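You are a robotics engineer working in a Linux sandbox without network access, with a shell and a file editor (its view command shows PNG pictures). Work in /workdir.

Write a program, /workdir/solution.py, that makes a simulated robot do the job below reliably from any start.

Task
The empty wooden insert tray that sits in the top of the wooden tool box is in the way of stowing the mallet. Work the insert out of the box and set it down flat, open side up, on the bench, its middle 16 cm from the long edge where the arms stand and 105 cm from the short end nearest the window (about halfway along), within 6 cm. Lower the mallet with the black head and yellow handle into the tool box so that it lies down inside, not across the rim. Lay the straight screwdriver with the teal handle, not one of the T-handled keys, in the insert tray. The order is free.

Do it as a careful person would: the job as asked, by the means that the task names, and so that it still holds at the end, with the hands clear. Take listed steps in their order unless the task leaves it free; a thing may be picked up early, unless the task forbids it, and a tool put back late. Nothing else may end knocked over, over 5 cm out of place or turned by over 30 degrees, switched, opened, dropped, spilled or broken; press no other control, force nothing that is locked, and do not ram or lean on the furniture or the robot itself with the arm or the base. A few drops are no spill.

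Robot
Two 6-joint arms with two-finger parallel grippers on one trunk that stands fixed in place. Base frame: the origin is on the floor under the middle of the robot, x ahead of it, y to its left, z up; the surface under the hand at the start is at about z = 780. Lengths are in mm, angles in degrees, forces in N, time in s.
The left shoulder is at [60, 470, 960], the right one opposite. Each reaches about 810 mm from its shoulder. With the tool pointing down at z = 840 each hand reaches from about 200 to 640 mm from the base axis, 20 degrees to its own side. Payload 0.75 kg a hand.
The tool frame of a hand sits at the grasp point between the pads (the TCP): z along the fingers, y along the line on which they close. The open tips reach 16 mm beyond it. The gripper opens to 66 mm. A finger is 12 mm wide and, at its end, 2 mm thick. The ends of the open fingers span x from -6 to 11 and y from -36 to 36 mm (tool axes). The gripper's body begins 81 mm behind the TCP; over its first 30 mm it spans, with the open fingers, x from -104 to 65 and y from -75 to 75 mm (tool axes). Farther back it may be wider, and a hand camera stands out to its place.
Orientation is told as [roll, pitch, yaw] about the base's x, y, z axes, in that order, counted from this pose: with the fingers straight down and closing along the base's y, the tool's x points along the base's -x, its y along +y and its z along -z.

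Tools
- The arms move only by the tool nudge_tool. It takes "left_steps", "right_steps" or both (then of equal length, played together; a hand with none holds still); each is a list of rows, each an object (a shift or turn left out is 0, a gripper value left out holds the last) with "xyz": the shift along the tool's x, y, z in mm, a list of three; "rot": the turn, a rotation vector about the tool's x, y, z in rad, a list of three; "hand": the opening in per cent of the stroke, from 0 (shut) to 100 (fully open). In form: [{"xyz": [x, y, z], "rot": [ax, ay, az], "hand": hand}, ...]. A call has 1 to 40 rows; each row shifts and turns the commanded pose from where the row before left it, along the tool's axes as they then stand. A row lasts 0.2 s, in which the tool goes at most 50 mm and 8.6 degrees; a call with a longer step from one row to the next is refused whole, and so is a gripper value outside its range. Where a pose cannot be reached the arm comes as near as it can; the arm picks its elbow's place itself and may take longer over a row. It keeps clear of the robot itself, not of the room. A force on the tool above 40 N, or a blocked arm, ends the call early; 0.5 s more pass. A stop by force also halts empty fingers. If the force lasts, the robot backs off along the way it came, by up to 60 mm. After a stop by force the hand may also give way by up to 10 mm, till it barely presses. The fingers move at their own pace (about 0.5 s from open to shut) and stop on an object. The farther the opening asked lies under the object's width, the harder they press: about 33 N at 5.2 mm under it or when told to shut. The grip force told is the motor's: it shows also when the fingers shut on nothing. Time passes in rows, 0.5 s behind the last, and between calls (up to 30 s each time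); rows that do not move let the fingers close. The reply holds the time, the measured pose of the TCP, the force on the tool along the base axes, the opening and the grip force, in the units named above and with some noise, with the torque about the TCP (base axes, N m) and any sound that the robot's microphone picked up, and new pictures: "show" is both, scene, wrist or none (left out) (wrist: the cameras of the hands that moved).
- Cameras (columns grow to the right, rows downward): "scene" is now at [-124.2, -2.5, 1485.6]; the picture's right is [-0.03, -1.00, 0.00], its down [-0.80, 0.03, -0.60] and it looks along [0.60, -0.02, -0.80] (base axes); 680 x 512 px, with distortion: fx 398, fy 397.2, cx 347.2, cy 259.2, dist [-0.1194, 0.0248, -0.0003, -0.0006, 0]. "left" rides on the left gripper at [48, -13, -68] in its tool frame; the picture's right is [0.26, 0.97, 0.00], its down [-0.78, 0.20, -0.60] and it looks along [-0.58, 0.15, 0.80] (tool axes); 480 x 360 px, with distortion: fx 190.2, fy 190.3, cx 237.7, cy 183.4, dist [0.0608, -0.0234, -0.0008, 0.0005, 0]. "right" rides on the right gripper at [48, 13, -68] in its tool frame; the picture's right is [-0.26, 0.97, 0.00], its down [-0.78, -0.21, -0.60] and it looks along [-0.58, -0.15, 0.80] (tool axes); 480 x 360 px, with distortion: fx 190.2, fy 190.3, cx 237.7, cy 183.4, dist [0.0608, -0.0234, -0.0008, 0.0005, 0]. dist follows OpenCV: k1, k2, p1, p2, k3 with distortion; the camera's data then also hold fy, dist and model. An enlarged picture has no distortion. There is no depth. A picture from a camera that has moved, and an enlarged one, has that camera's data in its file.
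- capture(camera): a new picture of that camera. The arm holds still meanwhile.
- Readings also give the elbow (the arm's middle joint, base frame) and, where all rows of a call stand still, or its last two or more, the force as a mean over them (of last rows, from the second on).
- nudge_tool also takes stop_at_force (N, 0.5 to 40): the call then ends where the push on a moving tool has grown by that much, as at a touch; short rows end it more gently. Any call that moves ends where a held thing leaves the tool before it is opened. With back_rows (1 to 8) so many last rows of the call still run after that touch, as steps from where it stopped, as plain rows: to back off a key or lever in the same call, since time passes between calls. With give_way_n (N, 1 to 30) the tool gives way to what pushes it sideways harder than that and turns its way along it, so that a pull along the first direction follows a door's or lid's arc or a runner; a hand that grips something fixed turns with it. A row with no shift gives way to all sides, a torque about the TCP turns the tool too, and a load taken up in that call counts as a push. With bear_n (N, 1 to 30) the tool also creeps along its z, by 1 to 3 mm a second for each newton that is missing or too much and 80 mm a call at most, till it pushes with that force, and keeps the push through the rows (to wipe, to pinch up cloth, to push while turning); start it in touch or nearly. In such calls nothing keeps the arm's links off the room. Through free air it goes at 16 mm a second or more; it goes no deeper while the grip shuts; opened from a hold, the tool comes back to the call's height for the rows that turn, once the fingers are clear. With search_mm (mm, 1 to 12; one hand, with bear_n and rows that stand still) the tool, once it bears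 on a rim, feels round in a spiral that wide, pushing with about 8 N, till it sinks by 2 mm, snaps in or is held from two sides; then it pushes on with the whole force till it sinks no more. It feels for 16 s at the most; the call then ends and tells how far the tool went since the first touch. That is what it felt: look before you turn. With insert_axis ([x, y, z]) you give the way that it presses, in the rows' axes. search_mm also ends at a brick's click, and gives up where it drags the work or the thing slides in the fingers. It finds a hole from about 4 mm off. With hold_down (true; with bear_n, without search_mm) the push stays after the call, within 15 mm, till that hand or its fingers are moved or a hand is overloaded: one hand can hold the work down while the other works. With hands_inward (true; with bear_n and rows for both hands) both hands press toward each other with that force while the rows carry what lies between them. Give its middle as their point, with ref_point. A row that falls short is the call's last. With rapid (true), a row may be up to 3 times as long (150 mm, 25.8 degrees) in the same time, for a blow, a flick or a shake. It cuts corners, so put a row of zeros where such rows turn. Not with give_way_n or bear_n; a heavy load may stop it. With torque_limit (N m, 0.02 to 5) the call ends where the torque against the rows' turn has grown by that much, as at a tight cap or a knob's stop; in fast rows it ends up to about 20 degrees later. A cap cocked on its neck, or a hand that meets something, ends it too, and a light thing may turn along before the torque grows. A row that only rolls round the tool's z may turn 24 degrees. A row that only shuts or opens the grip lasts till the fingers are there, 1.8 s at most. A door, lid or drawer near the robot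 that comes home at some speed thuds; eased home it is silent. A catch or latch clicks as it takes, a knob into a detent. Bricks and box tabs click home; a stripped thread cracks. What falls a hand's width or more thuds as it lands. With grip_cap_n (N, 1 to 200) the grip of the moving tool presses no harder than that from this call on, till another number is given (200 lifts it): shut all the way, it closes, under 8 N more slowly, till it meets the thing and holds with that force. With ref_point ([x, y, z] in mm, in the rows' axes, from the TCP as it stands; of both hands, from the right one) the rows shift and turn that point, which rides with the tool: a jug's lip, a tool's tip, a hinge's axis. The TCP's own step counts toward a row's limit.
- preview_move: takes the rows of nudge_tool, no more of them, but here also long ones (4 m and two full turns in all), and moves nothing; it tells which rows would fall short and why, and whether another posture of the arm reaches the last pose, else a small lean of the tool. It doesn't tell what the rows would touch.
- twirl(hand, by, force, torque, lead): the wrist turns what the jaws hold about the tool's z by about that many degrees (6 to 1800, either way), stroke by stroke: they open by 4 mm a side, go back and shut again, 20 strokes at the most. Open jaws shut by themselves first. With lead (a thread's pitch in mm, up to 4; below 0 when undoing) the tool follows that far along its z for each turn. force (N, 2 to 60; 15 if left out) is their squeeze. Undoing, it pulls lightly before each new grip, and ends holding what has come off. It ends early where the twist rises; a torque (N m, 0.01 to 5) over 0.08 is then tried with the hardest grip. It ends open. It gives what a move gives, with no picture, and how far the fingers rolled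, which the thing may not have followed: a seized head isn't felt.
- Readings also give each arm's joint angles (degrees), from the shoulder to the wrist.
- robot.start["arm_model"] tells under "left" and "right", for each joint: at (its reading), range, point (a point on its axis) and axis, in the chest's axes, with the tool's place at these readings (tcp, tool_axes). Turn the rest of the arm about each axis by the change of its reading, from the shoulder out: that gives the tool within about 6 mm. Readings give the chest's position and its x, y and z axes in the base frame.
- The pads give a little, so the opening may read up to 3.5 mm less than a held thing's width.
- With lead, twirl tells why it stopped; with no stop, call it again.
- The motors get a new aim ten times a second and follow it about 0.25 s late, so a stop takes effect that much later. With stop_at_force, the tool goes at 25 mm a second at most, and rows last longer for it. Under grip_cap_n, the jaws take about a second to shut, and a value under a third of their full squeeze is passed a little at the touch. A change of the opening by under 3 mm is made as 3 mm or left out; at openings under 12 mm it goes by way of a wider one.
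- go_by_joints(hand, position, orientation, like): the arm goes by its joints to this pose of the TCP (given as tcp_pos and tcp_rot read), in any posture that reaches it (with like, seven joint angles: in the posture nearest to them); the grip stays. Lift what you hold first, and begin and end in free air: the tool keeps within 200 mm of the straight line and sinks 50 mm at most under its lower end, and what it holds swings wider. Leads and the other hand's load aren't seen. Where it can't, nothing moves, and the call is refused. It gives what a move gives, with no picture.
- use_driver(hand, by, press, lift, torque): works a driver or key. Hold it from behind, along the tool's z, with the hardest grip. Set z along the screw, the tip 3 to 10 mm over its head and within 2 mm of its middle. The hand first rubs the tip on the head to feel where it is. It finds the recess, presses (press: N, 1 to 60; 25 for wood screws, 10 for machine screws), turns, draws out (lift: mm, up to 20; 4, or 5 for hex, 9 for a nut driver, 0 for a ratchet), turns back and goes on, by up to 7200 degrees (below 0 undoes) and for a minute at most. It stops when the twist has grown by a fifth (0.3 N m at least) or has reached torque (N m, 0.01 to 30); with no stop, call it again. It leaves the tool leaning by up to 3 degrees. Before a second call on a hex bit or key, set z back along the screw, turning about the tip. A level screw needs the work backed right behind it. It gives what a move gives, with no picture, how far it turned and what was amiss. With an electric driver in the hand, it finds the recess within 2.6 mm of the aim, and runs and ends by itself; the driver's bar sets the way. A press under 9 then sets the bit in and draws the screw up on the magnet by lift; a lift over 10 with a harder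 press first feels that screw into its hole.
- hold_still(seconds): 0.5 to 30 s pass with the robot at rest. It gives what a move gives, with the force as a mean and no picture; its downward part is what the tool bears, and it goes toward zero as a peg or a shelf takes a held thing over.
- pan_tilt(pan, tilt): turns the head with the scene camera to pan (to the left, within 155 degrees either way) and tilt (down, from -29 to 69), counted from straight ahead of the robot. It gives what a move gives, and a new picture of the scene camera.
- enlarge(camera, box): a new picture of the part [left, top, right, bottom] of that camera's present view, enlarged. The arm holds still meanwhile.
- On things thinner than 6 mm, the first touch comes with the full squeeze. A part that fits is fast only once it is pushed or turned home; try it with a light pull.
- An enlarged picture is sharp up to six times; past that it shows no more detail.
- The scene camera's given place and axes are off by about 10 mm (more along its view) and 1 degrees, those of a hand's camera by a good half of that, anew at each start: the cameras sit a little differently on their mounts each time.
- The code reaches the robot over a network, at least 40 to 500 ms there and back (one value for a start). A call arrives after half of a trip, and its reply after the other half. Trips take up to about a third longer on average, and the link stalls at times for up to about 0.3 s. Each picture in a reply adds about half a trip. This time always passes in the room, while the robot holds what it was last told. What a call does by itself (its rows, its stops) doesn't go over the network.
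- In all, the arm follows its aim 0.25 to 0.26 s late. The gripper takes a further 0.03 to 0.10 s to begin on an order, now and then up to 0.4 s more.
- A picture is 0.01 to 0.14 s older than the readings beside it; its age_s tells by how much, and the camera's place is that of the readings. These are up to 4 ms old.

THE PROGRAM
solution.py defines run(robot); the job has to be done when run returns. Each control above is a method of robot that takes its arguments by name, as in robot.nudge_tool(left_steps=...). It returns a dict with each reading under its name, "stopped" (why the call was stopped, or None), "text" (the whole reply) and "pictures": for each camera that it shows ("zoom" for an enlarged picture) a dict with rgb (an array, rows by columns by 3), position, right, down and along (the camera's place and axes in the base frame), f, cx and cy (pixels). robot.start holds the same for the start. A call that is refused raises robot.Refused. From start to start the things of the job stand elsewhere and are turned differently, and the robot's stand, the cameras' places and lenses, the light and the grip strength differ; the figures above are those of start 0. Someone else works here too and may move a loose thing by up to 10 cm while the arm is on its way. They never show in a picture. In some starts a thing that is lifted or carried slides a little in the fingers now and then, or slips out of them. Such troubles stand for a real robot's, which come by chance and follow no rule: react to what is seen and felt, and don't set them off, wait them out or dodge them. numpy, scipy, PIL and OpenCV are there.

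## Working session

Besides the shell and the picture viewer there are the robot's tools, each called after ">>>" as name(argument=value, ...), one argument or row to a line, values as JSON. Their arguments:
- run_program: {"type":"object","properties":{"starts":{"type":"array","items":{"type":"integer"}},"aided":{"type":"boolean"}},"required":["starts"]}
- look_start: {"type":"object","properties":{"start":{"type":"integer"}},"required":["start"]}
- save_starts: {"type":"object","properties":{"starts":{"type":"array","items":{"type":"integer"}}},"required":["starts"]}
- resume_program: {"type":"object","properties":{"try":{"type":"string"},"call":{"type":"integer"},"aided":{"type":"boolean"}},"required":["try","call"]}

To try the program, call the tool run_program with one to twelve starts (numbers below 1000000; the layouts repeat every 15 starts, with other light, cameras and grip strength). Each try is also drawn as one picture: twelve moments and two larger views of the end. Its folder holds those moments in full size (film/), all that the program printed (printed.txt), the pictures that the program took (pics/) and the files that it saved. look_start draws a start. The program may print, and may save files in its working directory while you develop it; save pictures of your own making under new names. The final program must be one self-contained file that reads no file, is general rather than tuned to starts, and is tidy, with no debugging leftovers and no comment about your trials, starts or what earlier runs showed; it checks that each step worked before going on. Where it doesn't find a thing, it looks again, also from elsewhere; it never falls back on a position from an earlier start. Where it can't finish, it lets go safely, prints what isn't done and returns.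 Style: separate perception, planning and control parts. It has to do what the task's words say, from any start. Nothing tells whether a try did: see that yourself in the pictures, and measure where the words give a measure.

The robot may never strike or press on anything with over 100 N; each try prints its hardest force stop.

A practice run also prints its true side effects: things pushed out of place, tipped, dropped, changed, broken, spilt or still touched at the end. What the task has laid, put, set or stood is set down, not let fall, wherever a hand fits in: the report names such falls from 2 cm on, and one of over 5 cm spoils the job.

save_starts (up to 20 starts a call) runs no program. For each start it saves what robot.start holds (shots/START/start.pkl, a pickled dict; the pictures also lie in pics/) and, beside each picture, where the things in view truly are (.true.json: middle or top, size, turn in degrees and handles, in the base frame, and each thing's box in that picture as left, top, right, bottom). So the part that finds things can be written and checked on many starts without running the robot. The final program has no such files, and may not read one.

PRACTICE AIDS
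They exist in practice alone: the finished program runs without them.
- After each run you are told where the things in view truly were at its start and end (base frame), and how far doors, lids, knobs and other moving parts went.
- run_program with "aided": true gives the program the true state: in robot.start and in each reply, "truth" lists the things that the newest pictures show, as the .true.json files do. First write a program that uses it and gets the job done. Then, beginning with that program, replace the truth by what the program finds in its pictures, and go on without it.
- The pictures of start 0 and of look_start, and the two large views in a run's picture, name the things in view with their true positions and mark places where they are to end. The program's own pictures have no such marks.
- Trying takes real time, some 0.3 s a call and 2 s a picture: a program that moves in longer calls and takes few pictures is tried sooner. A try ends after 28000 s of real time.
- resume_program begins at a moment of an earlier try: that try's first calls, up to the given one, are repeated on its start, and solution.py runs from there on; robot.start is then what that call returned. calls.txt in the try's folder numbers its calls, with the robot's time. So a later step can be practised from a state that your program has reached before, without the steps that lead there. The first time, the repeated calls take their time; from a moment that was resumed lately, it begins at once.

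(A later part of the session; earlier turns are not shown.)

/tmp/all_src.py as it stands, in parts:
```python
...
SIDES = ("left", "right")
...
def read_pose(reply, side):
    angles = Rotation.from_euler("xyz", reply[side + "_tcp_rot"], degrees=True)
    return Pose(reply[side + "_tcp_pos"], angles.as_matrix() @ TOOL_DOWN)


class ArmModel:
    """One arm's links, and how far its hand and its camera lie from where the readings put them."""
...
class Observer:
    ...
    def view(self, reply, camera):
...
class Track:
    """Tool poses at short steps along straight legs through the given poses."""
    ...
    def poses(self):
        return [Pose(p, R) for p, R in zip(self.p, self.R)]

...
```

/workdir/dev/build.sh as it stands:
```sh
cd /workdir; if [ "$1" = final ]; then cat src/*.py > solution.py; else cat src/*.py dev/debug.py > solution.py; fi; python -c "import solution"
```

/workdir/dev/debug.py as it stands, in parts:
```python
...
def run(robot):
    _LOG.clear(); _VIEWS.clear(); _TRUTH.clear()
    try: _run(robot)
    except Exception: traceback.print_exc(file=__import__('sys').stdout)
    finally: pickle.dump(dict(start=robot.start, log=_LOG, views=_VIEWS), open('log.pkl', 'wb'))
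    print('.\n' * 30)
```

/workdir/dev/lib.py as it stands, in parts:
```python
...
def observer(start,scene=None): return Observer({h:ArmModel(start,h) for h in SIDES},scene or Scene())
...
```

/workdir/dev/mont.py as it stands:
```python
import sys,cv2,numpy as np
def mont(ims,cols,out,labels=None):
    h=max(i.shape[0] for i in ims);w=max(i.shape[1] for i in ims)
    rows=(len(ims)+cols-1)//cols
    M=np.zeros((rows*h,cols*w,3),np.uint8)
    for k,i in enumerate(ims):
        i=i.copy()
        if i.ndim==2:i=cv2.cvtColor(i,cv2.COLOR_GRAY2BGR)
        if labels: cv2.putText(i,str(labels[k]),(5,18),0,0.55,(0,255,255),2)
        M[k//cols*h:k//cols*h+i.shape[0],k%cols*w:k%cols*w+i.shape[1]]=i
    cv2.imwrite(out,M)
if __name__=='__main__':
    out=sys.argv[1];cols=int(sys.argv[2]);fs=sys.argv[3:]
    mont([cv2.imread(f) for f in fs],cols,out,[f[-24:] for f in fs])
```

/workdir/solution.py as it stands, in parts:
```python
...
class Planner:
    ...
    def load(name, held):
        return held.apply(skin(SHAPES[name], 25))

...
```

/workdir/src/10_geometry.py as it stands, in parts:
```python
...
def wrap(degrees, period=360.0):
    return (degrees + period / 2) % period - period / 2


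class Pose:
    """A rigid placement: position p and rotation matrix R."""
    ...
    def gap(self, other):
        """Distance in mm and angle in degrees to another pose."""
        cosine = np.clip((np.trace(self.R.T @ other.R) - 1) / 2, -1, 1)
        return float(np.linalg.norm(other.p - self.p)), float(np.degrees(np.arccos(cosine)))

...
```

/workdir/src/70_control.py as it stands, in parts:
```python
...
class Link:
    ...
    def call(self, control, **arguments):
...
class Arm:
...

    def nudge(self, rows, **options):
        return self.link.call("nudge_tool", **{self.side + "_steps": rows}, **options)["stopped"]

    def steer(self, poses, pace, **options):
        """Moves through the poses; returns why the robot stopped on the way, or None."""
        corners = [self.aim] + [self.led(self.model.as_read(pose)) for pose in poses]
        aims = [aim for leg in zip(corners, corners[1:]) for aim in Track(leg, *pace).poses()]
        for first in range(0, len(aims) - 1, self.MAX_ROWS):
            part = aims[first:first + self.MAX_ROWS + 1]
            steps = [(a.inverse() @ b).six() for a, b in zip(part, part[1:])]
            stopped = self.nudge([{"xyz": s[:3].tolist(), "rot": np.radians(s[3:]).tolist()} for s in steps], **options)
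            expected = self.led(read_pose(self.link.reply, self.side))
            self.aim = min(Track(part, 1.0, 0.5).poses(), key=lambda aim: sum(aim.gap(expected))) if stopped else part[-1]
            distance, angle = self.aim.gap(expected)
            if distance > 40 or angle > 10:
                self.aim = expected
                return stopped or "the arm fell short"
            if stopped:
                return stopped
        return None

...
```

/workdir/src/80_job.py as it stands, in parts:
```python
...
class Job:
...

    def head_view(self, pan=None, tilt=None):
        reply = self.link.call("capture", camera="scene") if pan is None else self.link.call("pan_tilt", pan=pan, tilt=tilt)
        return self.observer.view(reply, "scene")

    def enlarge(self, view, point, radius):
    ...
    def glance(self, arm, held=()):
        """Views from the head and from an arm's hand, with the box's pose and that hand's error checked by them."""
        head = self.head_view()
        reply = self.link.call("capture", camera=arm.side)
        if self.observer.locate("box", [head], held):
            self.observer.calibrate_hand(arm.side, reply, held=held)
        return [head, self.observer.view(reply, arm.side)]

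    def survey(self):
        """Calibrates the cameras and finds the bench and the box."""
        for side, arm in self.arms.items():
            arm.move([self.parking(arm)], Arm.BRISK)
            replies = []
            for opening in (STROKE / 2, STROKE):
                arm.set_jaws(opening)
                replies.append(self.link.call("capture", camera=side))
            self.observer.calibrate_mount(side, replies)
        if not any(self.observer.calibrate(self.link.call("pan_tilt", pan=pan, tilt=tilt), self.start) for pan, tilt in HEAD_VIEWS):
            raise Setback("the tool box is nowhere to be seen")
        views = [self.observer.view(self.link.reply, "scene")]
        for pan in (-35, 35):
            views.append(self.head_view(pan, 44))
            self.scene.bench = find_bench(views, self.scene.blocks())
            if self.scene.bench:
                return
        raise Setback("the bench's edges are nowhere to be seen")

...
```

>>> run_program(
  starts=[1],
  aided=true,
)

```text
start 1: the program ran to its end; ended at 5 s after 5 calls; force stops 0; side effects: none; picture: runs/008_start1/film.png
truly, at the start (base frame, mm): tool tray middle [390.0, 69.0, 942.0], turned -90.0 degrees; stone workbench top [850.0, 340.0, 780.0], turned -90.0 degrees; rubber mallet middle [711.0, -275.0, 809.0], turned -140.0 degrees; wooden tool box middle [397.0, -20.0, 869.0], turned -90.0 degrees; teal screwdriver middle [588.0, 289.0, 789.0], turned 91.0 degrees; tool tray top [390.0, 69.0, 934.0], turned -90.0 degrees; adjustable spanner middle [309.0, -85.0, 798.0], turned -89.0 degrees; long T-handle hex key middle [374.0, 50.0, 795.0], turned -96.0 degrees; 13 mm spanner middle [444.0, 34.0, 794.0], turned -78.0 degrees; long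 red screwdriver middle [485.0, -78.0, 800.0], turned -91.0 degrees
truly, at the end (base frame, mm): tool tray middle [390.0, 69.0, 942.0], turned -90.0 degrees; stone workbench top [850.0, 340.0, 780.0], turned -90.0 degrees; rubber mallet middle [711.0, -275.0, 809.0], turned -140.0 degrees; wooden tool box middle [397.0, -20.0, 869.0], turned -90.0 degrees; teal screwdriver middle [588.0, 289.0, 789.0], turned 91.0 degrees; tool tray top [390.0, 69.0, 934.0], turned -90.0 degrees; adjustable spanner middle [309.0, -85.0, 798.0], turned -89.0 degrees; clutch rotor middle [475.0, 725.0, 840.0], turned to -0.0 degrees (shut 0.0, open 360.0); 13 mm spanner middle [444.0, 34.0, 794.0], turned -78.0 degrees; long red screwdriver middle [485.0, -78.0, 800.0], turned -91.0 degrees; long T-handle hex key middle [374.0, 50.0, 795.0], turned -96.0 degrees; stripped engine middle [501.0, 747.0, 844.0], turned -90.0 degrees
truly, parts that move: clutch rotor turns from 0 (shut) to 360 (open) degrees: -0 at the start, -0 to -0 on the way, -0 at the end; primer bulb slides from 0 (shut) to 6 (open) mm: -0 at the start, -0 to -0 on the way, -0 at the end; choke lever turns from 0 (shut) to 60 (open) degrees: 0 at the start, 0 to 0 on the way, 0 at the end
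[1] move1 l [ 299.9  520.1 1150.2] x180 t0>-180 off [ 2.2  1.9 -3.1] 1.0 lead [-2.2 -1.9  3.1] F [5. 1. 3.] w 65.9
Traceback (most recent call last):
  File "solution.py", line 1825, in run
    try: _run(robot)
         ~~~~^^^^^^^
  File "solution.py", line 1763, in run
    left = Job(robot).work()
  File "solution.py", line 1750, in work
    self.survey()
    ~~~~~~~~~~~^^
  File "solution.py", line 1790, in g
    t0 = _time.process_time(); r = f(self, *a, **k); dt = _time.process_time() - t0
                                   ~^^^^^^^^^^^^^^^
  File "solution.py", line 1539, in survey
    self.observer.calibrate_mount(side, replies)
    ~~~~~~~~~~~~~~~~~~~~~~~~~~~~~^^^^^^^^^^^^^^^
  File "solution.py", line 860, in calibrate_mount
    measures = [(self.view(reply, side),
                 ~~~~~~~~~^^^^^^^^^^^^^
  File "solution.py", line 840, in view
    screens += model.fingers(reply) + (model.links(reply) if side != camera else [])
               ~~~~~~~~~~~~~^^^^^^^
  File "solution.py", line 349, in fingers
    return placed(finger_blocks(self.opening(reply)), self.tool(reply))
                                ~~~~~~~~~~~~^^^^^^^
  File "solution.py", line 338, in opening
    return reply[self.side + "_gripper_width"]
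           ~~~~~^^^^^^^^^^^^^^^^^^^^^^^^^^^^^^
KeyError: 'left_gripper_width'
.
.
.
.
.
.
.
.
.
.
.
.
.
.
.
.
.
.
.
.
.
.
.
.
.
.
.
.
.
.
```

```bash
cd /workdir; python -c "
import pickle
L=pickle.load(open('runs/008_start1/log.pkl','rb'))
for c,k,r in L['log'][1:3]: print(c,list(r),r['text'][:1500])
L=dict(pickle.load(open('runs/007_start1/log.pkl','rb')));print(list(L['pan0']))
"; wc -l solution.py src/*
```

```text
nudge_tool ['stopped', 'text', 'time', 'left_tcp_pos', 'left_tcp_rot', 'left_force', 'left_mean force', 'left_torque', 'left_gripper_width', 'left_grasp_force', 'left_joint angles', 'left_elbow', 'right_tcp_pos', 'right_tcp_rot', 'right_force', 'right_mean force', 'right_torque', 'right_gripper_width', 'right_grasp_force', 'right_joint angles', 'right_elbow', "left joints allow a turn about the tool's z of", 'chest position', 'chest axes', 'head pan, tilt', 'truth', 'pictures'] time: 3.8
left_tcp_pos: [301.8, 523.7, 1147.4]
left_tcp_rot: [-1.2, 0.3, 0.1]
left_force: [-0.2, 0.0, -1.6]
left_mean force: [1.67, -0.38, -0.52]
left_torque: [-0.04, 0.02, 0.02]
left_gripper_width: 33.1
left_grasp_force: 0.2
left_joint angles: [-13.4, -18.4, 0.0, 92.2, 1.1, 106.8, -13.0]
left_elbow: [23.0, 461.1, 1262.8]
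right_tcp_pos: [275.8, -90.3, 1145.1]
right_tcp_rot: [-0.6, 0.2, 0.1]
right_force: [-0.2, -2.5, -0.8]
right_mean force: [-1.04, -2.45, -1.7]
right_torque: [0.08, 0.04, 0.04]
right_gripper_width: 65.9
right_grasp_force: 0.0
right_joint angles: [60.4, 22.2, 0.0, 42.3, -0.1, 116.2, 60.3]
right_elbow: [142.8, -324.1, 1215.1]
left joints allow a turn about the tool's z of: [160.0, -180.0]
chest position: [-0.1, 0.1, 960.2]
chest axes: [[1.0, 0.0, 0.0], [0.0, 1.0, 0.0], [0.0, 0.0, 1.0]]
head pan, tilt: [-9.0, 47.4]
capture ['stopped', 'text', 'taken', 'truth', 'pictures'] taken
['stopped', 'text', 'time', 'left_tcp_pos', 'left_tcp_rot', 'left_force', 'left_torque', 'left_gripper_width', 'left_grasp_force', 'left_joint angles', 'left_elbow', 'right_tcp_pos', 'right_tcp_rot', 'right_force', 'right_torque', 'right_gripper_width', 'right_grasp_force', 'right_joint angles', 'right_elbow', 'chest position', 'chest axes', 'head pan, tilt', 'truth', 'pictures']
  1828 solution.py
    17 src/00_head.py
   171 src/10_geometry.py
    90 src/20_things.py
    99 src/25_robot_shape.py
   167 src/30_camera.py
   119 src/32_cases.py
   155 src/34_tools.py
   194 src/36_observer.py
   138 src/50_kinematics.py
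   237 src/60_grasps.py
   101 src/70_control.py
   276 src/80_job.py
  3592 total
```

```bash
cd /workdir; python - <<'EOF'
p='src/80_job.py';s=open(p).read()
s=s.replace('''    def head_view(self, pan=None, tilt=None):
        reply = self.link.call("capture", camera="scene") if pan is None else self.link.call("pan_tilt", pan=pan, tilt=tilt)
        return self.observer.view(reply, "scene")
''','''    def head_view(self, pan, tilt):
        return self.observer.view(self.link.call("pan_tilt", pan=pan, tilt=tilt), "scene")
''')
s=s.replace('''        head = self.head_view()
        reply = self.link.call("capture", camera=arm.side)
''','''        reply = arm.pause(show="both")
        head = self.observer.view(reply, "scene")
''')
s=s.replace('''replies.append(self.link.call("capture", camera=side))''','''replies.append(arm.pause(show="wrist"))''')
open(p,'w').write(s)
p='src/70_control.py';s=open(p).read()
s=s.replace('''**options)["stopped"]

''','''**options)

    def pause(self, show):
        """Holds still for a moment; returns the readings and the pictures asked for."""
        return self.nudge([{}], show=show)

''')
s=s.replace('''            stopped = self.nudge([{"xyz": s[:3].tolist(), "rot": np.radians(s[3:]).tolist()} for s in steps], **options)
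''','''            rows = [{"xyz": step[:3].tolist(), "rot": np.radians(step[3:]).tolist()} for step in steps]
            stopped = self.nudge(rows, **options)["stopped"]
''')
open(p,'w').write(s)
p='dev/debug.py';s=open(p).read()
s=s.replace("    print('.\\n' * 30)\n","")
open(p,'w').write(s)
EOF
sh dev/build.sh
```

```text
(no output)
```

>>> run_program(
  starts=[1],
  aided=true,
)

```text
start 1: the program ran to its end; ended at 222 s after 129 calls; force stops 9, the hardest at 40 N; side effects: spark plug was pushed out of place; mallet was dropped, not set down; picture: runs/009_start1/film.png
truly, at the start (base frame, mm): tool tray middle [390.0, 69.0, 942.0], turned -90.0 degrees; stone workbench top [850.0, 340.0, 780.0], turned -90.0 degrees; rubber mallet middle [711.0, -275.0, 809.0], turned -140.0 degrees; wooden tool box middle [397.0, -20.0, 869.0], turned -90.0 degrees; teal screwdriver middle [588.0, 289.0, 789.0], turned 91.0 degrees; tool tray top [390.0, 69.0, 934.0], turned -90.0 degrees; adjustable spanner middle [309.0, -85.0, 798.0], turned -89.0 degrees; long T-handle hex key middle [374.0, 50.0, 795.0], turned -96.0 degrees; 13 mm spanner middle [444.0, 34.0, 794.0], turned -78.0 degrees; long red screwdriver middle [485.0, -78.0, 800.0], turned -91.0 degrees
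truly, at the end (base frame, mm): tool tray middle [398.0, 328.0, 794.0], turned -90.0 degrees; stone workbench top [850.0, 340.0, 780.0], turned -90.0 degrees; rubber mallet middle [563.0, -492.0, 819.0], turned 156.0 degrees; wooden tool box middle [397.0, -20.0, 869.0], turned -90.0 degrees; teal screwdriver middle [588.0, 289.0, 789.0], turned 91.0 degrees; tool tray top [398.0, 328.0, 786.0], turned -90.0 degrees; clutch rotor middle [475.0, 725.0, 840.0], turned to -0.0 degrees (shut 0.0, open 360.0); primer bulb middle [445.0, 788.0, 873.0], slid to -0.0 (shut 0.0, open 6.0); stripped engine middle [501.0, 747.0, 844.0], turned -90.0 degrees
truly, parts that move: clutch rotor turns from 0 (shut) to 360 (open) degrees: -0 at the start, -0 to -0 on the way, -0 at the end; primer bulb slides from 0 (shut) to 6 (open) mm: -0 at the start, -0 to -0 on the way, -0 at the end; choke lever turns from 0 (shut) to 60 (open) degrees: 0 at the start, 0 to 0 on the way, 0 at the end; clutch drum turns from 0 (shut) to 360 (open) degrees: 0 at the start, 0 to 0 on the way, 0 at the end; clutch rotor turns from 0 (shut) to 360 (open) degrees: -0 at the start, -0 to -0 on the way, -0 at the end; clutch rotor turns from 0 (shut) to 360 (open) degrees: 0 at the start, 0 to 0 on the way, 0 at the end
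 N (the readings are from after the stop); the commanded pose is now the measured one.
[110] STOP stopped in row 4 (right hand): the force on the tool passed its limit at 40 N (the readings are from after the
Trying again: the right arm stopped: stopped in row 4 (right hand): the force on the tool passed its limit at 40 N (the readings are from after the stop); the commanded pose is now the measured one.
Trying again: the right arm stopped: the arm fell short.
[112] locate tray True [390.5 331.2 780. ] 0.0 ERR [-7.5  3.2  0. ] 0.0 truetilt 0
[112] locate mallet False [ 617.1 -357.   809. ] 42.2 ERR [ 348.6  150.7 -392. ] 43.2 truetilt 21
[115] locate screwdriver True [690.9  60.7 789. ] 4.3 ERR [ 102.1 -185.8    0. ] -86.7 truetilt 0
[115] viewpoint l 69
[115] viewpoint r 108
[117] move1 r [ 523.5 -345.7  980. ] x-105 t0>-180 off [-15.7 -11.4  -5.5] 2.1 lead [20.4 10.8 74.6] F [-16.  -5.  -3.] w 65.5
[118] hand r True [-0.1 -1.8  2.4] [-0.6  0.9 -0.4]
[118] locate mallet False [ 617.1 -357.   809. ] 42.2 ERR [173.3  81.9 -10. ] 66.2 truetilt 4
[118] viewpoint l 36
[118] viewpoint r 29
[119] move1 r [ 299.9 -519.9 1150.2] x180 t0>-180 off [13.2  9.2  8.1] 1.4 lead [ 7.2  1.6 66.5] F [ 2.  1. -8.] w 65.5
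[121] move1 l [319.7 320.1 980. ] x150 t0>-180 off [ 0.8  3.5 11.4] 1.5 lead [-3.8 -8.5 -5. ] F [ 2. -1.  7.] w 65.7
[122] hand l True [-5.7  8.5  2. ] [-3.2  1.7  1.2]
[122] locate mallet False [ 617.1 -357.   809. ] 42.2 ERR [173.3  81.9 -10. ] 66.2 truetilt 4
[122] viewpoint l 15
[122] viewpoint r 29
[123] move1 l [ 299.9  520.1 1150.2] x180 t0>-180 off [ -2.7  -2.7 -13.7] 1.5 lead [-1.1 -5.9  8.7] F [ -4.  -2. -11.] w 65.7
[125] move1 r [ 349.7 -547.5  980. ] x-57 t20>165 off [-12.9  -4.6  12.9] 2.1 lead [20.1  6.2 53.6] F [0. 2. 7.] w 65.5
[126] hand r False [-0.1 -1.8  2.4] [-0.6  0.9 -0.4]
[126] locate mallet False [ 617.1 -357.   809. ] 42.2 ERR [173.3  81.9 -10. ] 66.2 truetilt 4
[126] viewpoint l 21
[126] viewpoint r 24
[128] STOP stopped in row 19 (right hand): the force on the tool passed its limit at 40 N (the readings are from after th
Trying again: the right arm stopped: stopped in row 19 (right hand): the force on the tool passed its limit at 40 N (the readings are from after the stop); the commanded pose is now the measured one.
[129] move1 r [ 299.9 -519.9 1150.2] x180 t0>-180 off [ 1.7 -1.9 -7. ] 0.8 lead [18.4  8.1 60.7] F [ -8.   2. -10.] w 65.5
Not done: the mallet does not lie in the tool box; the screwdriver does not lie in the tray.
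```

```bash
cd /workdir; cut -c1-200 runs/009_start1/printed.txt | head -120; python -c "
import pickle
L=pickle.load(open('runs/009_start1/log.pkl','rb'))
print({r['stopped'][:400] for c,k,r in L['log'] if r.get('stopped')})"
```

```text
[1] move1 l [ 299.9  520.1 1150.2] x180 t0>-180 off [ 2.2  1.9 -3.1] 1.0 lead [-2.2 -1.9  3.1] F [5. 1. 3.] w 65.9
[6] move1 r [ 299.9 -519.9 1150.2] x180 t0>-180 off [-0.7 -1.8 -2.2] 0.9 lead [0.7 1.8 2.2] F [ -8.   2. -10.] w 65.9
[11] hand l True [-5.3  6.5  2.4] [-4.  -0.9 -0.7]
[11] hand r True [-4.2 -1.9  4.2] [ 0.9 -0.1 -0.2]
[11] hand l True [0.3 3.1 3.6] [-4.3 -0.5 -0.7]
[11] hand r True [ 0.1 -2.6  3.4] [ 1.2 -0.1 -0.1]
[11] calibrate True [ 2.8 -3.3 -9.4  0.2  1.  -0.5]
[12] bench [241.2, -717.4, 780.0] [0.0, 0.0, 0.6] goal [391.  334.1 780. ] (3s)
[13] locate box True [387.  -17.3 780. ] 0.4 ERR [-3.   2.7  0. ] 0.4 truetilt 0
[13] locate tray True [386.1  71.1 928. ] 0.4 ERR [-3.9  2.1 -0. ] 0.4 truetilt 0
[13] locate mallet True [ 607.1 -349.6  809. ] 40.7 ERR [-3.9  9.3  0. ] 0.7 truetilt 0
[16] locate screwdriver True [691.   60.3 789. ] 6.0 ERR [ 102.2 -186.2    0. ] -85.0 truetilt 0
[16] pick r tray_pulls 0.06 [387.3 -23.9 954.3] x-180 t15>-180
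[18] move1 r [ 373.   -24.  1007.4] x-180 t15>-180 off [-0.   0.7  6.7] 0.5 lead [ 0.7  1.1 -4.5] F [-11. -22.  -9.] w 65.9
[19] hand r True [-0.5 -2.   2.4] [ 0.7  0.1 -0.4]
[19] locate tray True [386.1  71.4 928. ] 0.4 ERR [-3.9  2.4 -0. ] 0.4 truetilt 0
[24] move1 r [379.  -23.7 985.2] x-180 t15>-180 off [-0.1 -0.7 -6.4] 0.9 lead [ 0.6 -1.1 13.6] F [-1. -0. -6.] w 40.1
[25] STOP stopped in row 4 (right hand): the force on the tool changed by as much as was asked; the commanded pose now l
[26] feel 10.6 r [387.3 -23.6 954.3] x-180 t15>-180 off [ 0.3  3.  11.5] 1.3 lead [ 0.6 -1.1 13.6] F [1. 3. 6.] w 40.1
[27] move1 r [ 373.   -23.8 1007.4] x-180 t15>-180 off [  3.    0.2 -13.3] 1.1 lead [-2.3 -1.3 26.8] F [-1. -4. -8.] w 40.1
Trying again: the fingers missed the tray.
[28] move2 r [ 299.9 -519.9 1150.2] x180 t0>-180 off [-3.8 -0.1 19.3] 2.8 lead [ 1.4 -1.2  7.5] F [ -9.   3. -10.] w 40.1
[29] locate tray True [386.1  71.2 928. ] 0.4 ERR [-3.9  2.2 -0. ] 0.4 truetilt 0
[29] locate mallet True [ 607.2 -349.5  809. ] 40.7 ERR [-3.8  9.4  0. ] 0.7 truetilt 0
[32] locate screwdriver True [690.9  60.6 789. ] 4.7 ERR [ 102.1 -185.9    0. ] -86.3 truetilt 0
[32] pick r tray_pulls 0.06 [387.3 -23.8 954.3] x-180 t15>-180
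[34] move1 r [ 373.   -23.9 1007.4] x-180 t15>-180 off [ 2.1 -3.6 -1.1] 0.8 lead [-0.6  2.4  8.6] F [-12. -21.  -7.] w 65.9
[35] hand r True [-0.4 -2.   2.1] [ 0.8  0.1 -0.3]
[35] locate tray True [386.1  71.2 928. ] 0.5 ERR [-3.9  2.2 -0. ] 0.5 truetilt 0
[40] move1 r [379.  -23.8 985.2] x-179 t15>-179 off [-0.3  0.5 -4.3] 0.6 lead [ 1.  -3.1 18.1] F [ -7. -11.  -8.] w 40.1
[41] STOP stopped in row 3 (right hand): the force on the tool changed by as much as was asked; the commanded pose now l
[42] STOP stopped in row 2 (right hand): the force on the tool changed by as much as was asked; the commanded pose now l
[42] feel 24.0 r [387.3 -23.7 954.3] x-179 t15>-179 off [-6.2 -0.5 23.2] 0.4 lead [ 1.  -3.1 18.1] F [ -9. -15.  -7.] w 40.1
[43] move1 r [ 373.1  -23.9 1007.4] x-179 t15>-179 off [  3.   -1.4 -12. ] 1.3 lead [-2.  -1.6 30.1] F [ 3.  2. -3.] w 40.1
Trying again: the fingers missed the tray.
[44] move2 r [ 299.9 -519.9 1150.2] x180 t0>-180 off [-2.7  4.3 23. ] 2.8 lead [ 0.7 -5.9  7.1] F [-10.   3. -12.] w 40.1
[45] locate tray True [386.1  71.2 928. ] 0.5 ERR [-3.9  2.2 -0. ] 0.5 truetilt 0
[45] locate mallet True [ 607.  -349.4  809. ] 40.6 ERR [-4.   9.5  0. ] 0.6 truetilt 0
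[48] locate screwdriver True [691.   60.8 789. ] 4.5 ERR [ 102.2 -185.8    0. ] -86.5 truetilt 0
[48] pick r tray_pulls 0.06 [387.3 -23.8 954.3] x-180 t15>-180
[50] move1 r [ 373.1  -23.9 1007.4] x-180 t15>-180 off [ 1.8 -4.8 -6.1] 1.0 lead [-1.1 -1.1 13.3] F [-11. -20.  -7.] w 65.9
[51] hand r True [ 0.2 -2.   2.1] [ 0.8  0.1 -0.3]
[51] locate tray True [386.   71.2 928. ] 0.5 ERR [-4.   2.2 -0. ] 0.5 truetilt 0
[56] move1 r [379.  -23.8 985.2] x-180 t15>-180 off [ 0.1 -1.3 -6.6] 0.9 lead [ 1.3 -3.2 28.7] F [-1.  0. -4.] w 40.1
[57] STOP stopped in row 4 (right hand): the force on the tool changed by as much as was asked; the commanded pose now l
[58] feel 7.5 r [387.2 -23.8 954.3] x-180 t15>-180 off [1.6 1.5 8.5] 1.7 lead [ 1.3 -3.2 28.7] F [5. 8. 5.] w 40.1
[59] jaws 0 -> 5.7
[60] feel 2.7 r [390.1 -82.  961.5] x-179 t16>-175 off [-0.3  2.7  0.1] 0.8 lead [ 1.3 -3.2 28.7] F [12. 20.  5.] w 5.7
[62] move1 r [ 373.9  -81.  1014.2] x-179 t17>-174 off [  4.3  -0.4 -10.7] 0.3 lead [-3.  -2.8 39.4] F [ 1.  1. -9.] w 26.8
[63] move1 r [ 299.9 -519.9 1150.2] x180 t0>-180 off [ 2.4  0.7 24.8] 2.6 lead [-5.3 -3.6 14.6] F [ -9.   3. -12.] w 26.8
[64] locate tray True [386.6  16.2 928. ] 0.8 ERR [-3.4  3.2 -0. ] 0.8 truetilt 0
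[64] locate mallet True [ 607.2 -349.4  809. ] 40.7 ERR [-3.8  9.5  0. ] 0.7 truetilt 0
[67] locate screwdriver True [691.   60.9 789. ] 4.4 ERR [ 102.2 -185.6    0. ] -86.6 truetilt 0
[67] pick l tray_picks 0.23 [388.3 111.3 952.5] x-179 t0>-180
[69] move1 l [ 388.3  111.3 1007.5] x-179 t0>-180 off [-2.3  2.6  3.2] 1.0 lead [ 0.1 -4.5 -0.1] F [-14.  16.  -8.] w 65.9
[70] hand l True [-1.   5.6  2. ] [-4.2 -0.1  0.1]
[70] locate tray True [386.7  16.2 928. ] 0.9 ERR [-3.3  3.2 -0. ] 0.9 truetilt 0
[73] move1 l [388.3 111.2 984.5] x-179 t0>-180 off [ 0.  -0.7 -1.3] 0.4 lead [-1.  -1.3 -4.7] F [ 4. -4.  8.] w 40.1
[74] feel 3.1 l [388.3 111.2 952.5] x-179 t0>-180 off [ 1.9 -0.9  3.1] 0.2 lead [-1.  -1.3 -4.7] F [ 7. -7. 13.] w 39.7
[75] jaws 0 -> 5.5
[77] move1 l [ 388.3  111.2 1010.5] x-179 t0>-180 off [ 0.8 -0.7 -7. ] 1.2 lead [-2.6 -3.9 18.4] F [ -6.   7. -13.] w 5.7
[78] hand l False [-1.   5.6  2. ] [-4.2 -0.1  0.1]
[78] held tray [-2.2  0.9 -4.6  0.9 -0.2  0.1] tilt 2.0 ERR [-3.6  3.6  1.2] 0.1 truetilt 2
[80] move3 l [395.5 428.7 867.5] x-180 t1>78 off [ 0.4 -0.3 -1.8] 0.1 lead [-3.1  0.1 -2.1] F [1. 0. 4.] w 5.7
[81] hand l False [-1.   5.6  2. ] [-4.2 -0.1  0.1]
[81] held tray [-9.1 -1.3  2.2 -0.2  2.4 -1.6] tilt 2.5 ERR [-6.   3.8 -1.2] 0.8 truetilt 3
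[82] move1 l [400.8 430.3 866.2] x-178 t2>163 off [-0.5 -1.1 -2.9] 1.1 lead [-2.6  1.2  0.8] F [ 6. -0.  0.] w 5.7
[84] move1 l [400.8 430.3 846.2] x-178 t2>163 off [-0.2  0.6 -1.8] 0.1 lead [-3.5  0.1 -2.5] F [ 1. -2.  4.] w 5.7
[85] STOP stopped in row 10 (left hand): the force on the tool changed by as much as was asked; the commanded pose now l
[85] feel -1.1 l [400.8 430.3 806.2] x-178 t2>163 off [ 2.3 -0.3 -1.1] 0.3 lead [-3.5  0.1 -2.5] F [-2. -0.  4.] w 5.9
[87] move1 l [400.8 430.3 866.2] x-178 t2>163 off [ -3.7   1.  -12.2] 1.1 lead [ 0.1 -0.9  9.7] F [ -2.  -0. -11.] w 26.8
[88] hand l False [-1.   5.6  2. ] [-4.2 -0.1  0.1]
[88] locate tray True [390.6 332.  780. ] 0.2 ERR [-7.4  4.   0. ] 0.2 truetilt 0
[89] move1 l [ 299.9  520.1 1150.2] x180 t0>-180 off [3.2 4.2 3.2] 0.9 lead [-3.  -5.1  6.4] F [  2.  -1. -10.] w 26.8
[90] locate tray True [390.6 331.5 780. ] 0.1 ERR [-7.4  3.5  0. ] 0.1 truetilt 0
[90] locate mallet True [ 606.8 -349.2  809. ] 40.4 ERR [-4.2  9.7  0. ] 0.4 truetilt 0
[93] locate screwdriver True [690.9  60.3 789. ] 5.3 ERR [ 102.2 -186.2    0. ] -85.7 truetilt 0
[93] pick r mallet_picks 0.08 [ 651.4 -311.2  804.1] x-140 t17>-140
[95] move2 r [ 634.7 -325.5  875.8] x-140 t17>-140 off [-6.2 -0.9 -1. ] 1.0 lead [ 0.9 -2.6 15.6] F [-22.  -3.   0.] w 65.7
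[96] hand r False [ 0.2 -2.   2.1] [ 0.8  0.1 -0.3]
[96] locate mallet True [ 617.1 -357.   809. ] 42.2 ERR [6.1 1.8 0. ] 2.2 truetilt 0
[98] move1 r [ 653.5 -324.   834.7] x-138 t17>-138 off [ 0.2  1.1 -0.6] 0.3 lead [ 0.7 -3.7 16.2] F [-24.  -4.   3.] w 61.8
[99] feel -1.0 r [ 660.4 -317.8  804.1] x-138 t17>-138 off [ 1.9 -4.  -1.3] 0.1 lead [ 0.7 -3.7 16.2] F [-25.  -6.   4.] w 61.8
[100] jaws 0 -> 19.8
[103] STOP stopped in row 1 (right hand): the force on the tool passed its limit at 40 N (the readings are from after the
Trying again: the right arm stopped: stopped in row 1 (right hand): the force on the tool passed its limit at 40 N (the readings are from after the stop); the commanded pose is now the measured one.
[104] STOP stopped in row 4 (right hand): the force on the tool passed its limit at 40 N (the readings are from after the
Trying again: the right arm stopped: stopped in row 4 (right hand): the force on the tool passed its limit at 40 N (the readings are from after the stop); the commanded pose is now the measured one.
[105] STOP stopped in row 7 (right hand): the force on the tool passed its limit at 40 N (the readings are from after the
Trying again: the right arm stopped: stopped in row 7 (right hand): the force on the tool passed its limit at 40 N (the readings are from after the stop); the commanded pose is now the measured one.
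[106] STOP stopped in row 3 (right hand): the force on the tool passed its limit at 40 N (the readings are from after the
Trying again: the right arm stopped: stopped in row 3 (right hand): the force on the tool passed its limit at 40 N (the readings are from after the stop); the commanded pose is now the measured one.
[107] STOP stopped in row 3 (right hand): the force on the tool passed its limit at 40 N (the readings are from after the
Trying again: the right arm stopped: stopped in row 3 (right hand): the force on the tool passed its limit at 40 N (the readings are from after the stop); the commanded pose is now the measured one.
[108] STOP stopped in row 3 (right hand): the force on the tool passed its limit at 40 N (the readings are from after the
Trying again: the right arm stopped: stopped in row 3 (right hand): the force on the tool passed its limit at 40 N (the readings are from after the stop); the commanded pose is now the measured one.
[109] STOP stopped in row 3 (right hand): the force on the tool passed its limit at 40 N (the readings are from after the
Trying again: the right arm stopped: stopped in row 3 (right hand): the force on the tool passed its limit at 40 N (the readings are from after the stop); the commanded pose is now the measured one.
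[110] STOP stopped in row 4 (right hand): the force on the tool passed its limit at 40 N (the readings are from after the
Trying again: the right arm stopped: stopped in row 4 (right hand): the force on the tool passed its limit at 40 N (the readings are from after the stop); the commanded pose is now the measured one.
Trying again: the right arm stopped: the arm fell short.
[112] locate tray True [390.5 331.2 780. ] 0.0 ERR [-7.5  3.2  0. ] 0.0 truetilt 0
[112] locate mallet False [ 617.1 -357.   809. ] 42.2 ERR [ 348.6  150.7 -392. ] 43.2 truetilt 21
[115] locate screwdriver True [690.9  60.7 789. ] 4.3 ERR [ 102.1 -185.8    0. ] -86.7 truetilt 0
[115] viewpoint l 69
[115] viewpoint r 108
[117] move1 r [ 523.5 -345.7  980. ] x-105 t0>-180 off [-15.7 -11.4  -5.5] 2.1 lead [20.4 10.8 74.6] F [-16.  -5.  -3.] w 65.5
[118] hand r True [-0.1 -1.8  2.4] [-0.6  0.9 -0.4]
[118] locate mallet False [ 617.1 -357.   809. ] 42.2 ERR [173.3  81.9 -10. ] 66.2 truetilt 4
[118] viewpoint l 36
[118] viewpoint r 29
[119] move1 r [ 299.9 -519.9 1150.2] x180 t0>-180 off [13.2  9.2  8.1] 1.4 lead [ 7.2  1.6 66.5] F [ 2.  1. -8.] w 65.5
[121] move1 l [319.7 320.1 980. ] x150 t0>-180 off [ 0.8  3.5 11.4] 1.5 lead [-3.8 -8.5 -5. ] F [ 2. -1.  7.] w 65.7
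[122] hand l True [-5.7  8.5  2. ] [-3.2  1.7  1.2]
[122] locate mallet False [ 617.1 -357.   809. ] 42.2 ERR [173.3  81.9 -10. ] 66.2 truetilt 4
[122] viewpoint l 15
[122] viewpoint r 29
[123] move1 l [ 299.9  520.1 1150.2] x180 t0>-180 off [ -2.7  -2.7 -13.7] 1.5 lead [-1.1 -5.9  8.7] F [ -4.  -2. -11.] w 65.7
[125] move1 r [ 349.7 -547.5  980. ] x-57 t20>165 off [-12.9  -4.6  12.9] 2.1 lead [20.1  6.2 53.6] F [0. 2. 7.] w 65.5
[126] hand r False [-0.1 -1.8  2.4] [-0.6  0.9 -0.4]
{"stopped in row 10 (left hand): the force on the tool changed by as much as was asked; the commanded pose now lies on the row's line, as far along as the tool got", "stopped in row 4 (right hand): the force on the tool changed by as much as was asked; the commanded pose now lies on the row's line, as far along as the tool got", 'stopped in row 1 (right hand): the force on the tool passed its limit at 40 N (the readings are from after the stop); the commanded pose is now the measured one', 'stopped in row 3 (right hand): the force on the tool passed its limit at 40 N (the readings are from after the stop); the commanded pose is now the measured one', 'stopped in row 19 (right hand): the force on the tool passed its limit at 40 N (the readings are from after the stop); the commanded pose is now the measured one', 'stopped in row 4 (right hand): the force on the tool passed its limit at 40 N (the readings are from after the stop); the commanded pose is now the measured one', 'stopped in row 7 (right hand): the force on the tool passed its limit at 40 N (the readings are from after the stop); the commanded pose is now the measured one', "stopped in row 2 (right hand): the force on the tool changed by as much as was asked; the commanded pose now lies on the row's line, as far along as the tool got",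 "stopped in row 3 (right hand): the force on the tool changed by as much as was asked; the commanded pose now lies on the row's line, as far along as the tool got"}
```

View /workdir/runs/009_start1/film.png

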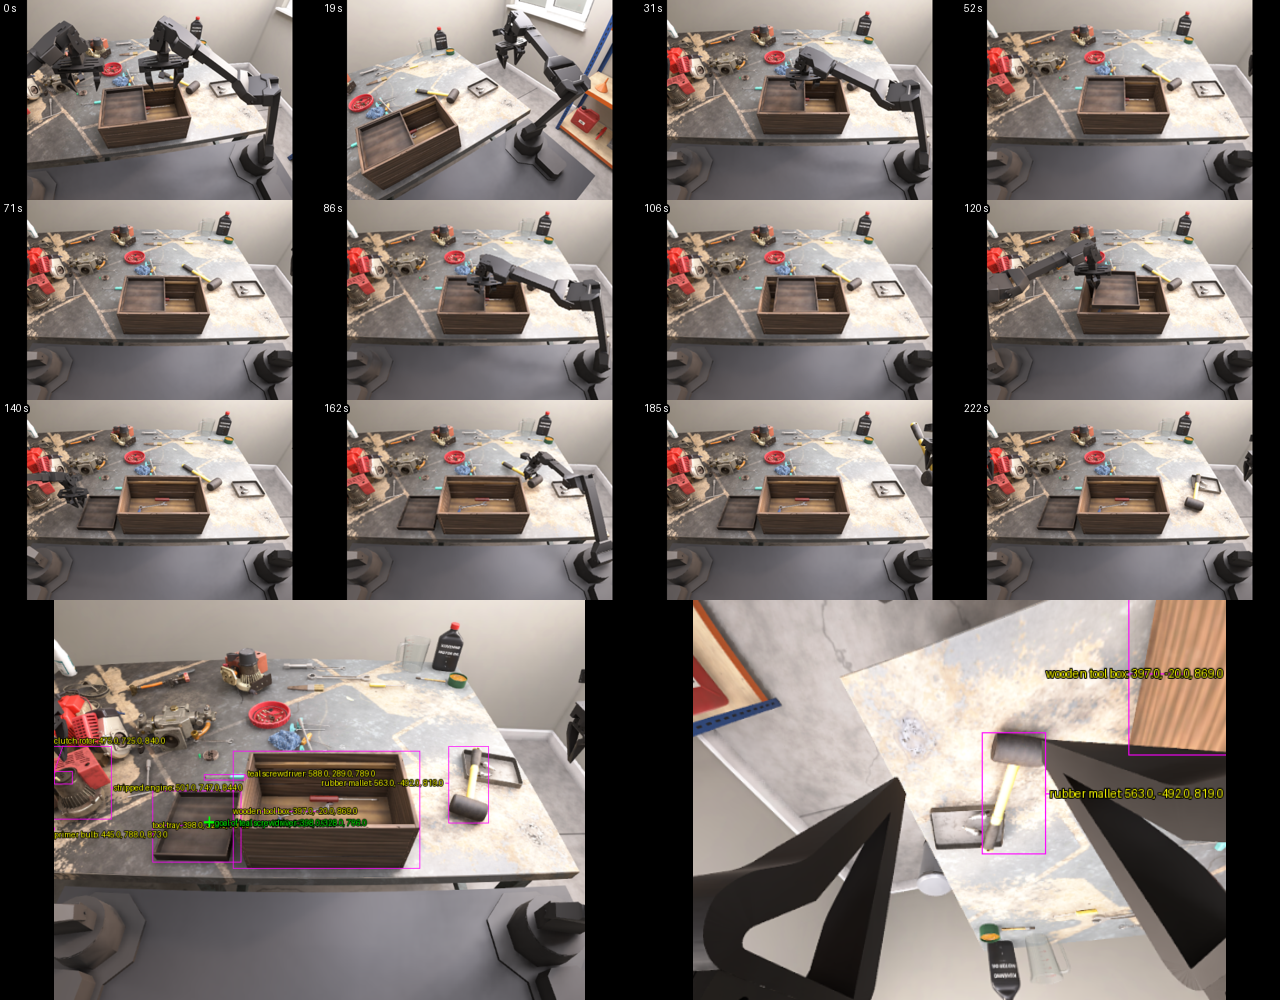

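```bash
cd /workdir; cat > dev/t15.py <<'EOF'
from lib import *
def joints_of(M,pose):
    t=Track([pose]);turns=t.R;d=t.p-M.hand*turns[:,:,2]-M.shoulder;span=np.linalg.norm(d,axis=1);s=np.clip(span,100,M.upper+M.fore-.01)
    way=np.arctan2(d[:,1],d[:,0]);lean=np.arccos(d[:,2]/span)-np.arccos((M.upper**2+s**2-M.fore**2)/(2*M.upper*s));bend=np.arccos((s**2-M.upper**2-M.fore**2)/(2*M.upper*M.fore))
    A=Rotation.from_euler("ZY",np.c_[way,lean+bend]).as_matrix().transpose(0,2,1)@turns
    return np.degrees(np.c_[way,lean,bend,np.arctan2(A[:,1,2],A[:,0,2]),np.arccos(A[:,2,2]),np.arctan2(A[:,2,1],-A[:,2,0])])[0],M.upper+M.fore-span[0]
L=pickle.load(open(sys.argv[1]+'/log.pkl','rb'));st=L['start']
aim={h:read_pose(st,h) for h in SIDES};Ms={h:ArmModel(st,h) for h in SIDES};prev={h:joints_of(Ms[h],aim[h])[0] for h in SIDES}
for n,(c,k,r) in enumerate(L['log'],1):
    for h in SIDES:
        if h+'_steps' not in k: continue
        P=[aim[h]]
        for row in k[h+'_steps']: P.append(P[-1]@Pose(row.get('xyz',(0,0,0)),Rotation.from_rotvec(row.get('rot',(0,0,0))).as_matrix()))
        rd=read_pose(r,h);aim[h]=P[-1]
        if r['stopped']: aim[h]=rd if 'measured one' in r['stopped'] else min(Track(P,.5,.3).poses(),key=lambda a:a.gap(rd)[0])
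        q,sp=joints_of(Ms[h],aim[h]);qr,_=joints_of(Ms[h],rd);mv=q-joints_of(Ms[h],P[max(0,len(P)-3)])[0]
        if P[0].gap(P[-1])[0]>0 and h=='right' and (n<30 or 93<n): print(n,h[0],'S' if r['stopped'] else ' ',f'sp {sp:3.0f} lead',aim[h].p-rd.p,'dq',wrap(q-qr),'mv',np.sign(np.round(mv,1)).astype(int),'F',np.round(r[h+'_force']),r[h+'_gripper_width'],np.round(qr))
EOF
python dev/t15.py runs/009_start1
```

```text
6 r   sp 145 lead [0.7 1.8 2.2] dq [ 1.1 -0.  -0.4 -0.9  0.1  0.8] mv [-1  1 -1  1 -1 -1] F [ -8.   2. -10.] 65.9 [-13.  -8.  81.   1. 107. -13.]
18 r   sp  34 lead [ 0.7  1.1 -4.5] dq [ 0.2  0.5 -0.  -0.5 -0.2  0.1] mv [ 1  1 -1 -1  1  1] F [-11. -22.  -9.] 65.9 [ 60.  46.  39. -12.  87.  59.]
21 r   sp  43 lead [ 2.1 -2.7 -6.5] dq [-0.2  0.1  1.1 -0.3 -0.7  0.3] mv [-1  1  1 -1 -1  1] F [-4. -4.  3.] 40.1 [ 59.  46.  42. -13.  83.  59.]
22 r   sp  45 lead [ 2.1 -2.9  0.3] dq [-0.4 -0.5  0.8  0.  -0.5  0.2] mv [-1 -1  1  1 -1  1] F [ 5. 10.  6.] 40.1 [ 59.  46.  44. -13.  82.  60.]
23 r   sp  45 lead [ 0.6 -1.8  7.2] dq [-0.2 -1.   0.5  0.2 -0.3 -0. ] mv [-1 -1 -1  1  1 -1] F [ 9. 16.  4.] 40.1 [ 59.  46.  44. -13.  82.  60.]
24 r   sp  44 lead [ 0.6 -1.1 13.6] dq [-0.1 -1.5  0.2 -0.1 -0.2 -0.3] mv [ 1 -1 -1  1  1 -1] F [-1. -0. -6.] 40.1 [ 59.  46.  44. -12.  82.  60.]
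25 r S sp  48 lead [ 3.2 -0.9  0.9] dq [-0.3 -1.1  1.9 -0.2 -2.3  0.2] mv [ 1 -1 -1  0  1  0] F [ -8. -13.  -5.] 40.1 [ 59.  46.  44. -12.  81.  59.]
26 r   sp  54 lead [  4.7  -3.6 -10.3] dq [-0.5 -0.5  2.9 -0.6 -3.1  0.1] mv [-1  1  1 -1 -1  0] F [1. 3. 6.] 40.1 [ 58.  47.  46. -12.  77.  60.]
27 r   sp  42 lead [ 1.7 -1.1 14.3] dq [-0.1 -2.7  2.3 -0.5 -2.6 -0.2] mv [ 1 -1 -1  1  1 -1] F [-1. -4. -8.] 40.1 [ 59.  47.  40. -12.  86.  59.]
28 r   sp 138 lead [ 6.3 -1.7 -7.2] dq [-0.1  0.5  1.  -0.  -1.8 -0.6] mv [-1  1 -1  1  1 -1] F [ -9.   3. -10.] 40.1 [-14.  -8.  78.   4. 109. -13.]
95 r   sp  53 lead [12.   0.2 -8.9] dq [-0.4  2.  -1.7  1.  -2.  -1.3] mv [-1  1 -1  1 -1 -1] F [-22.  -3.   0.] 65.7 [ 12.  54.  50.  10.  62. -32.]
98 r   sp  35 lead [12.2 -0.5 -8. ] dq [-0.4  2.3 -2.6  0.6 -1.5 -1. ] mv [-1  1 -1  1  1 -1] F [-24.  -4.   3.] 61.8 [ 11.  63.  42.  11.  61. -35.]
99 r   sp  29 lead [10.6  3.8 -6.6] dq [ 0.1  2.2 -2.7  0.3 -1.4 -0.5] mv [ 1  1 -1 -1 -1  1] F [-25.  -6.   4.] 61.8 [ 11.  68.  38.  11.  60. -35.]
101 r   sp  27 lead [17.9  2.5 27.2] dq [-0.1 -0.9 -2.7  0.2 -1.  -0.4] mv [ 0 -1 -1 -1  1  1] F [ -8.  -2. -12.] 19.6 [ 11.  68.  37.  11.  64. -34.]
102 r   sp  26 lead [15.7  2.3 45. ] dq [-0.2 -3.7 -0.3  0.8 -2.1 -0.8] mv [ 1 -1 -1 -1  1  1] F [ 10.   1. -16.] 19.6 [ 12.  68.  34.  10.  66. -33.]
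103 r S sp  28 lead [0. 0. 0.] dq [0. 0. 0. 0. 0. 0.] mv [ 1  1  1 -1  1  1] F [-17.  -3.  -5.] 19.6 [ 11.  68.  35.  10.  65. -33.]
104 r S sp  26 lead [0. 0. 0.] dq [0. 0. 0. 0. 0. 0.] mv [ 1  1 -1  1 -1 -1] F [12.  3. -2.] 19.6 [ 11.  68.  33.   9.  73. -31.]
105 r S sp  12 lead [0. 0. 0.] dq [0. 0. 0. 0. 0. 0.] mv [ 1  1 -1  1 -1 -1] F [-23.  -5.  -6.] 19.6 [ 11.  67.  23.   8.  97. -23.]
106 r S sp  18 lead [0. 0. 0.] dq [0. 0. 0. 0. 0. 0.] mv [ 1  1 -1  1 -1 -1] F [-20.  -4.  -7.] 19.6 [ 11.  67.  28.   8.  96. -22.]
107 r S sp  25 lead [0. 0. 0.] dq [0. 0. 0. 0. 0. 0.] mv [ 1  1 -1  1 -1 -1] F [-19.  -3.  -5.] 19.6 [ 11.  67.  33.   8.  96. -21.]
108 r S sp  30 lead [0. 0. 0.] dq [0. 0. 0. 0. 0. 0.] mv [ 1  1 -1  1 -1 -1] F [-19.  -4.  -5.] 19.6 [ 11.  67.  37.   9.  97. -20.]
109 r S sp  39 lead [0. 0. 0.] dq [0. 0. 0. 0. 0. 0.] mv [ 1  1 -1  1 -1 -1] F [-17.  -4.  -3.] 19.4 [ 11.  66.  41.   9.  97. -18.]
110 r S sp  42 lead [0. 0. 0.] dq [0. 0. 0. 0. 0. 0.] mv [ 1  1 -1  1 -1 -1] F [2. 1. 1.] 19.4 [ 11.  63.  43.   9. 100. -17.]
111 r   sp 104 lead [-5.2 -2.  10.9] dq [-0.2 -1.7 -0.6 -0.6 -0.1  0.3] mv [-1 -1 -1 -1  1  1] F [  2.   1. -12.] 19.4 [ -9.   2.  69.   1. 112.  -9.]
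117 r   sp 100 lead [1.1 0.7 0.6] dq [ 0.2 -0.3  0.3 -0.3 -0.7 -0.4] mv [ 1  1 -1 -1 -1 -1] F [-16.  -5.  -3.] 65.5 [ 15.  32.  66.  -1.  81. -59.]
119 r   sp 131 lead [-3.3  0.1  9.7] dq [ 0.1 -1.  -1.1 -0.2  0.5  0.5] mv [-1 -1 -1  1  1  1] F [ 2.  1. -8.] 65.5 [ -9.  -6.  78.  -0. 107.  -9.]
125 r   sp 302 lead [-0.6 -2.2 -3.4] dq [-0.4  0.5  0.2 -0.1 -0.2 -0.6] mv [-1  1  1  1 -1 -1] F [0. 2. 7.] 65.5 [ -18.  -14.  120.    3.   53. -143.]
128 r S sp 185 lead [0. 0. 0.] dq [0. 0. 0. 0. 0. 0.] mv [ 1  1 -1 -1 -1  1] F [11. 12.  7.] 65.5 [43. 14. 92. -0. 74. -2.]
129 r   sp 147 lead [4.4 4.2 5.2] dq [ 1.7  0.8 -1.7 -0.7  0.8  1.4] mv [-1  1 -1 -1  1 -1] F [ -8.   2. -10.] 65.5 [-12.  -8.  83.  -0. 105. -11.]
```

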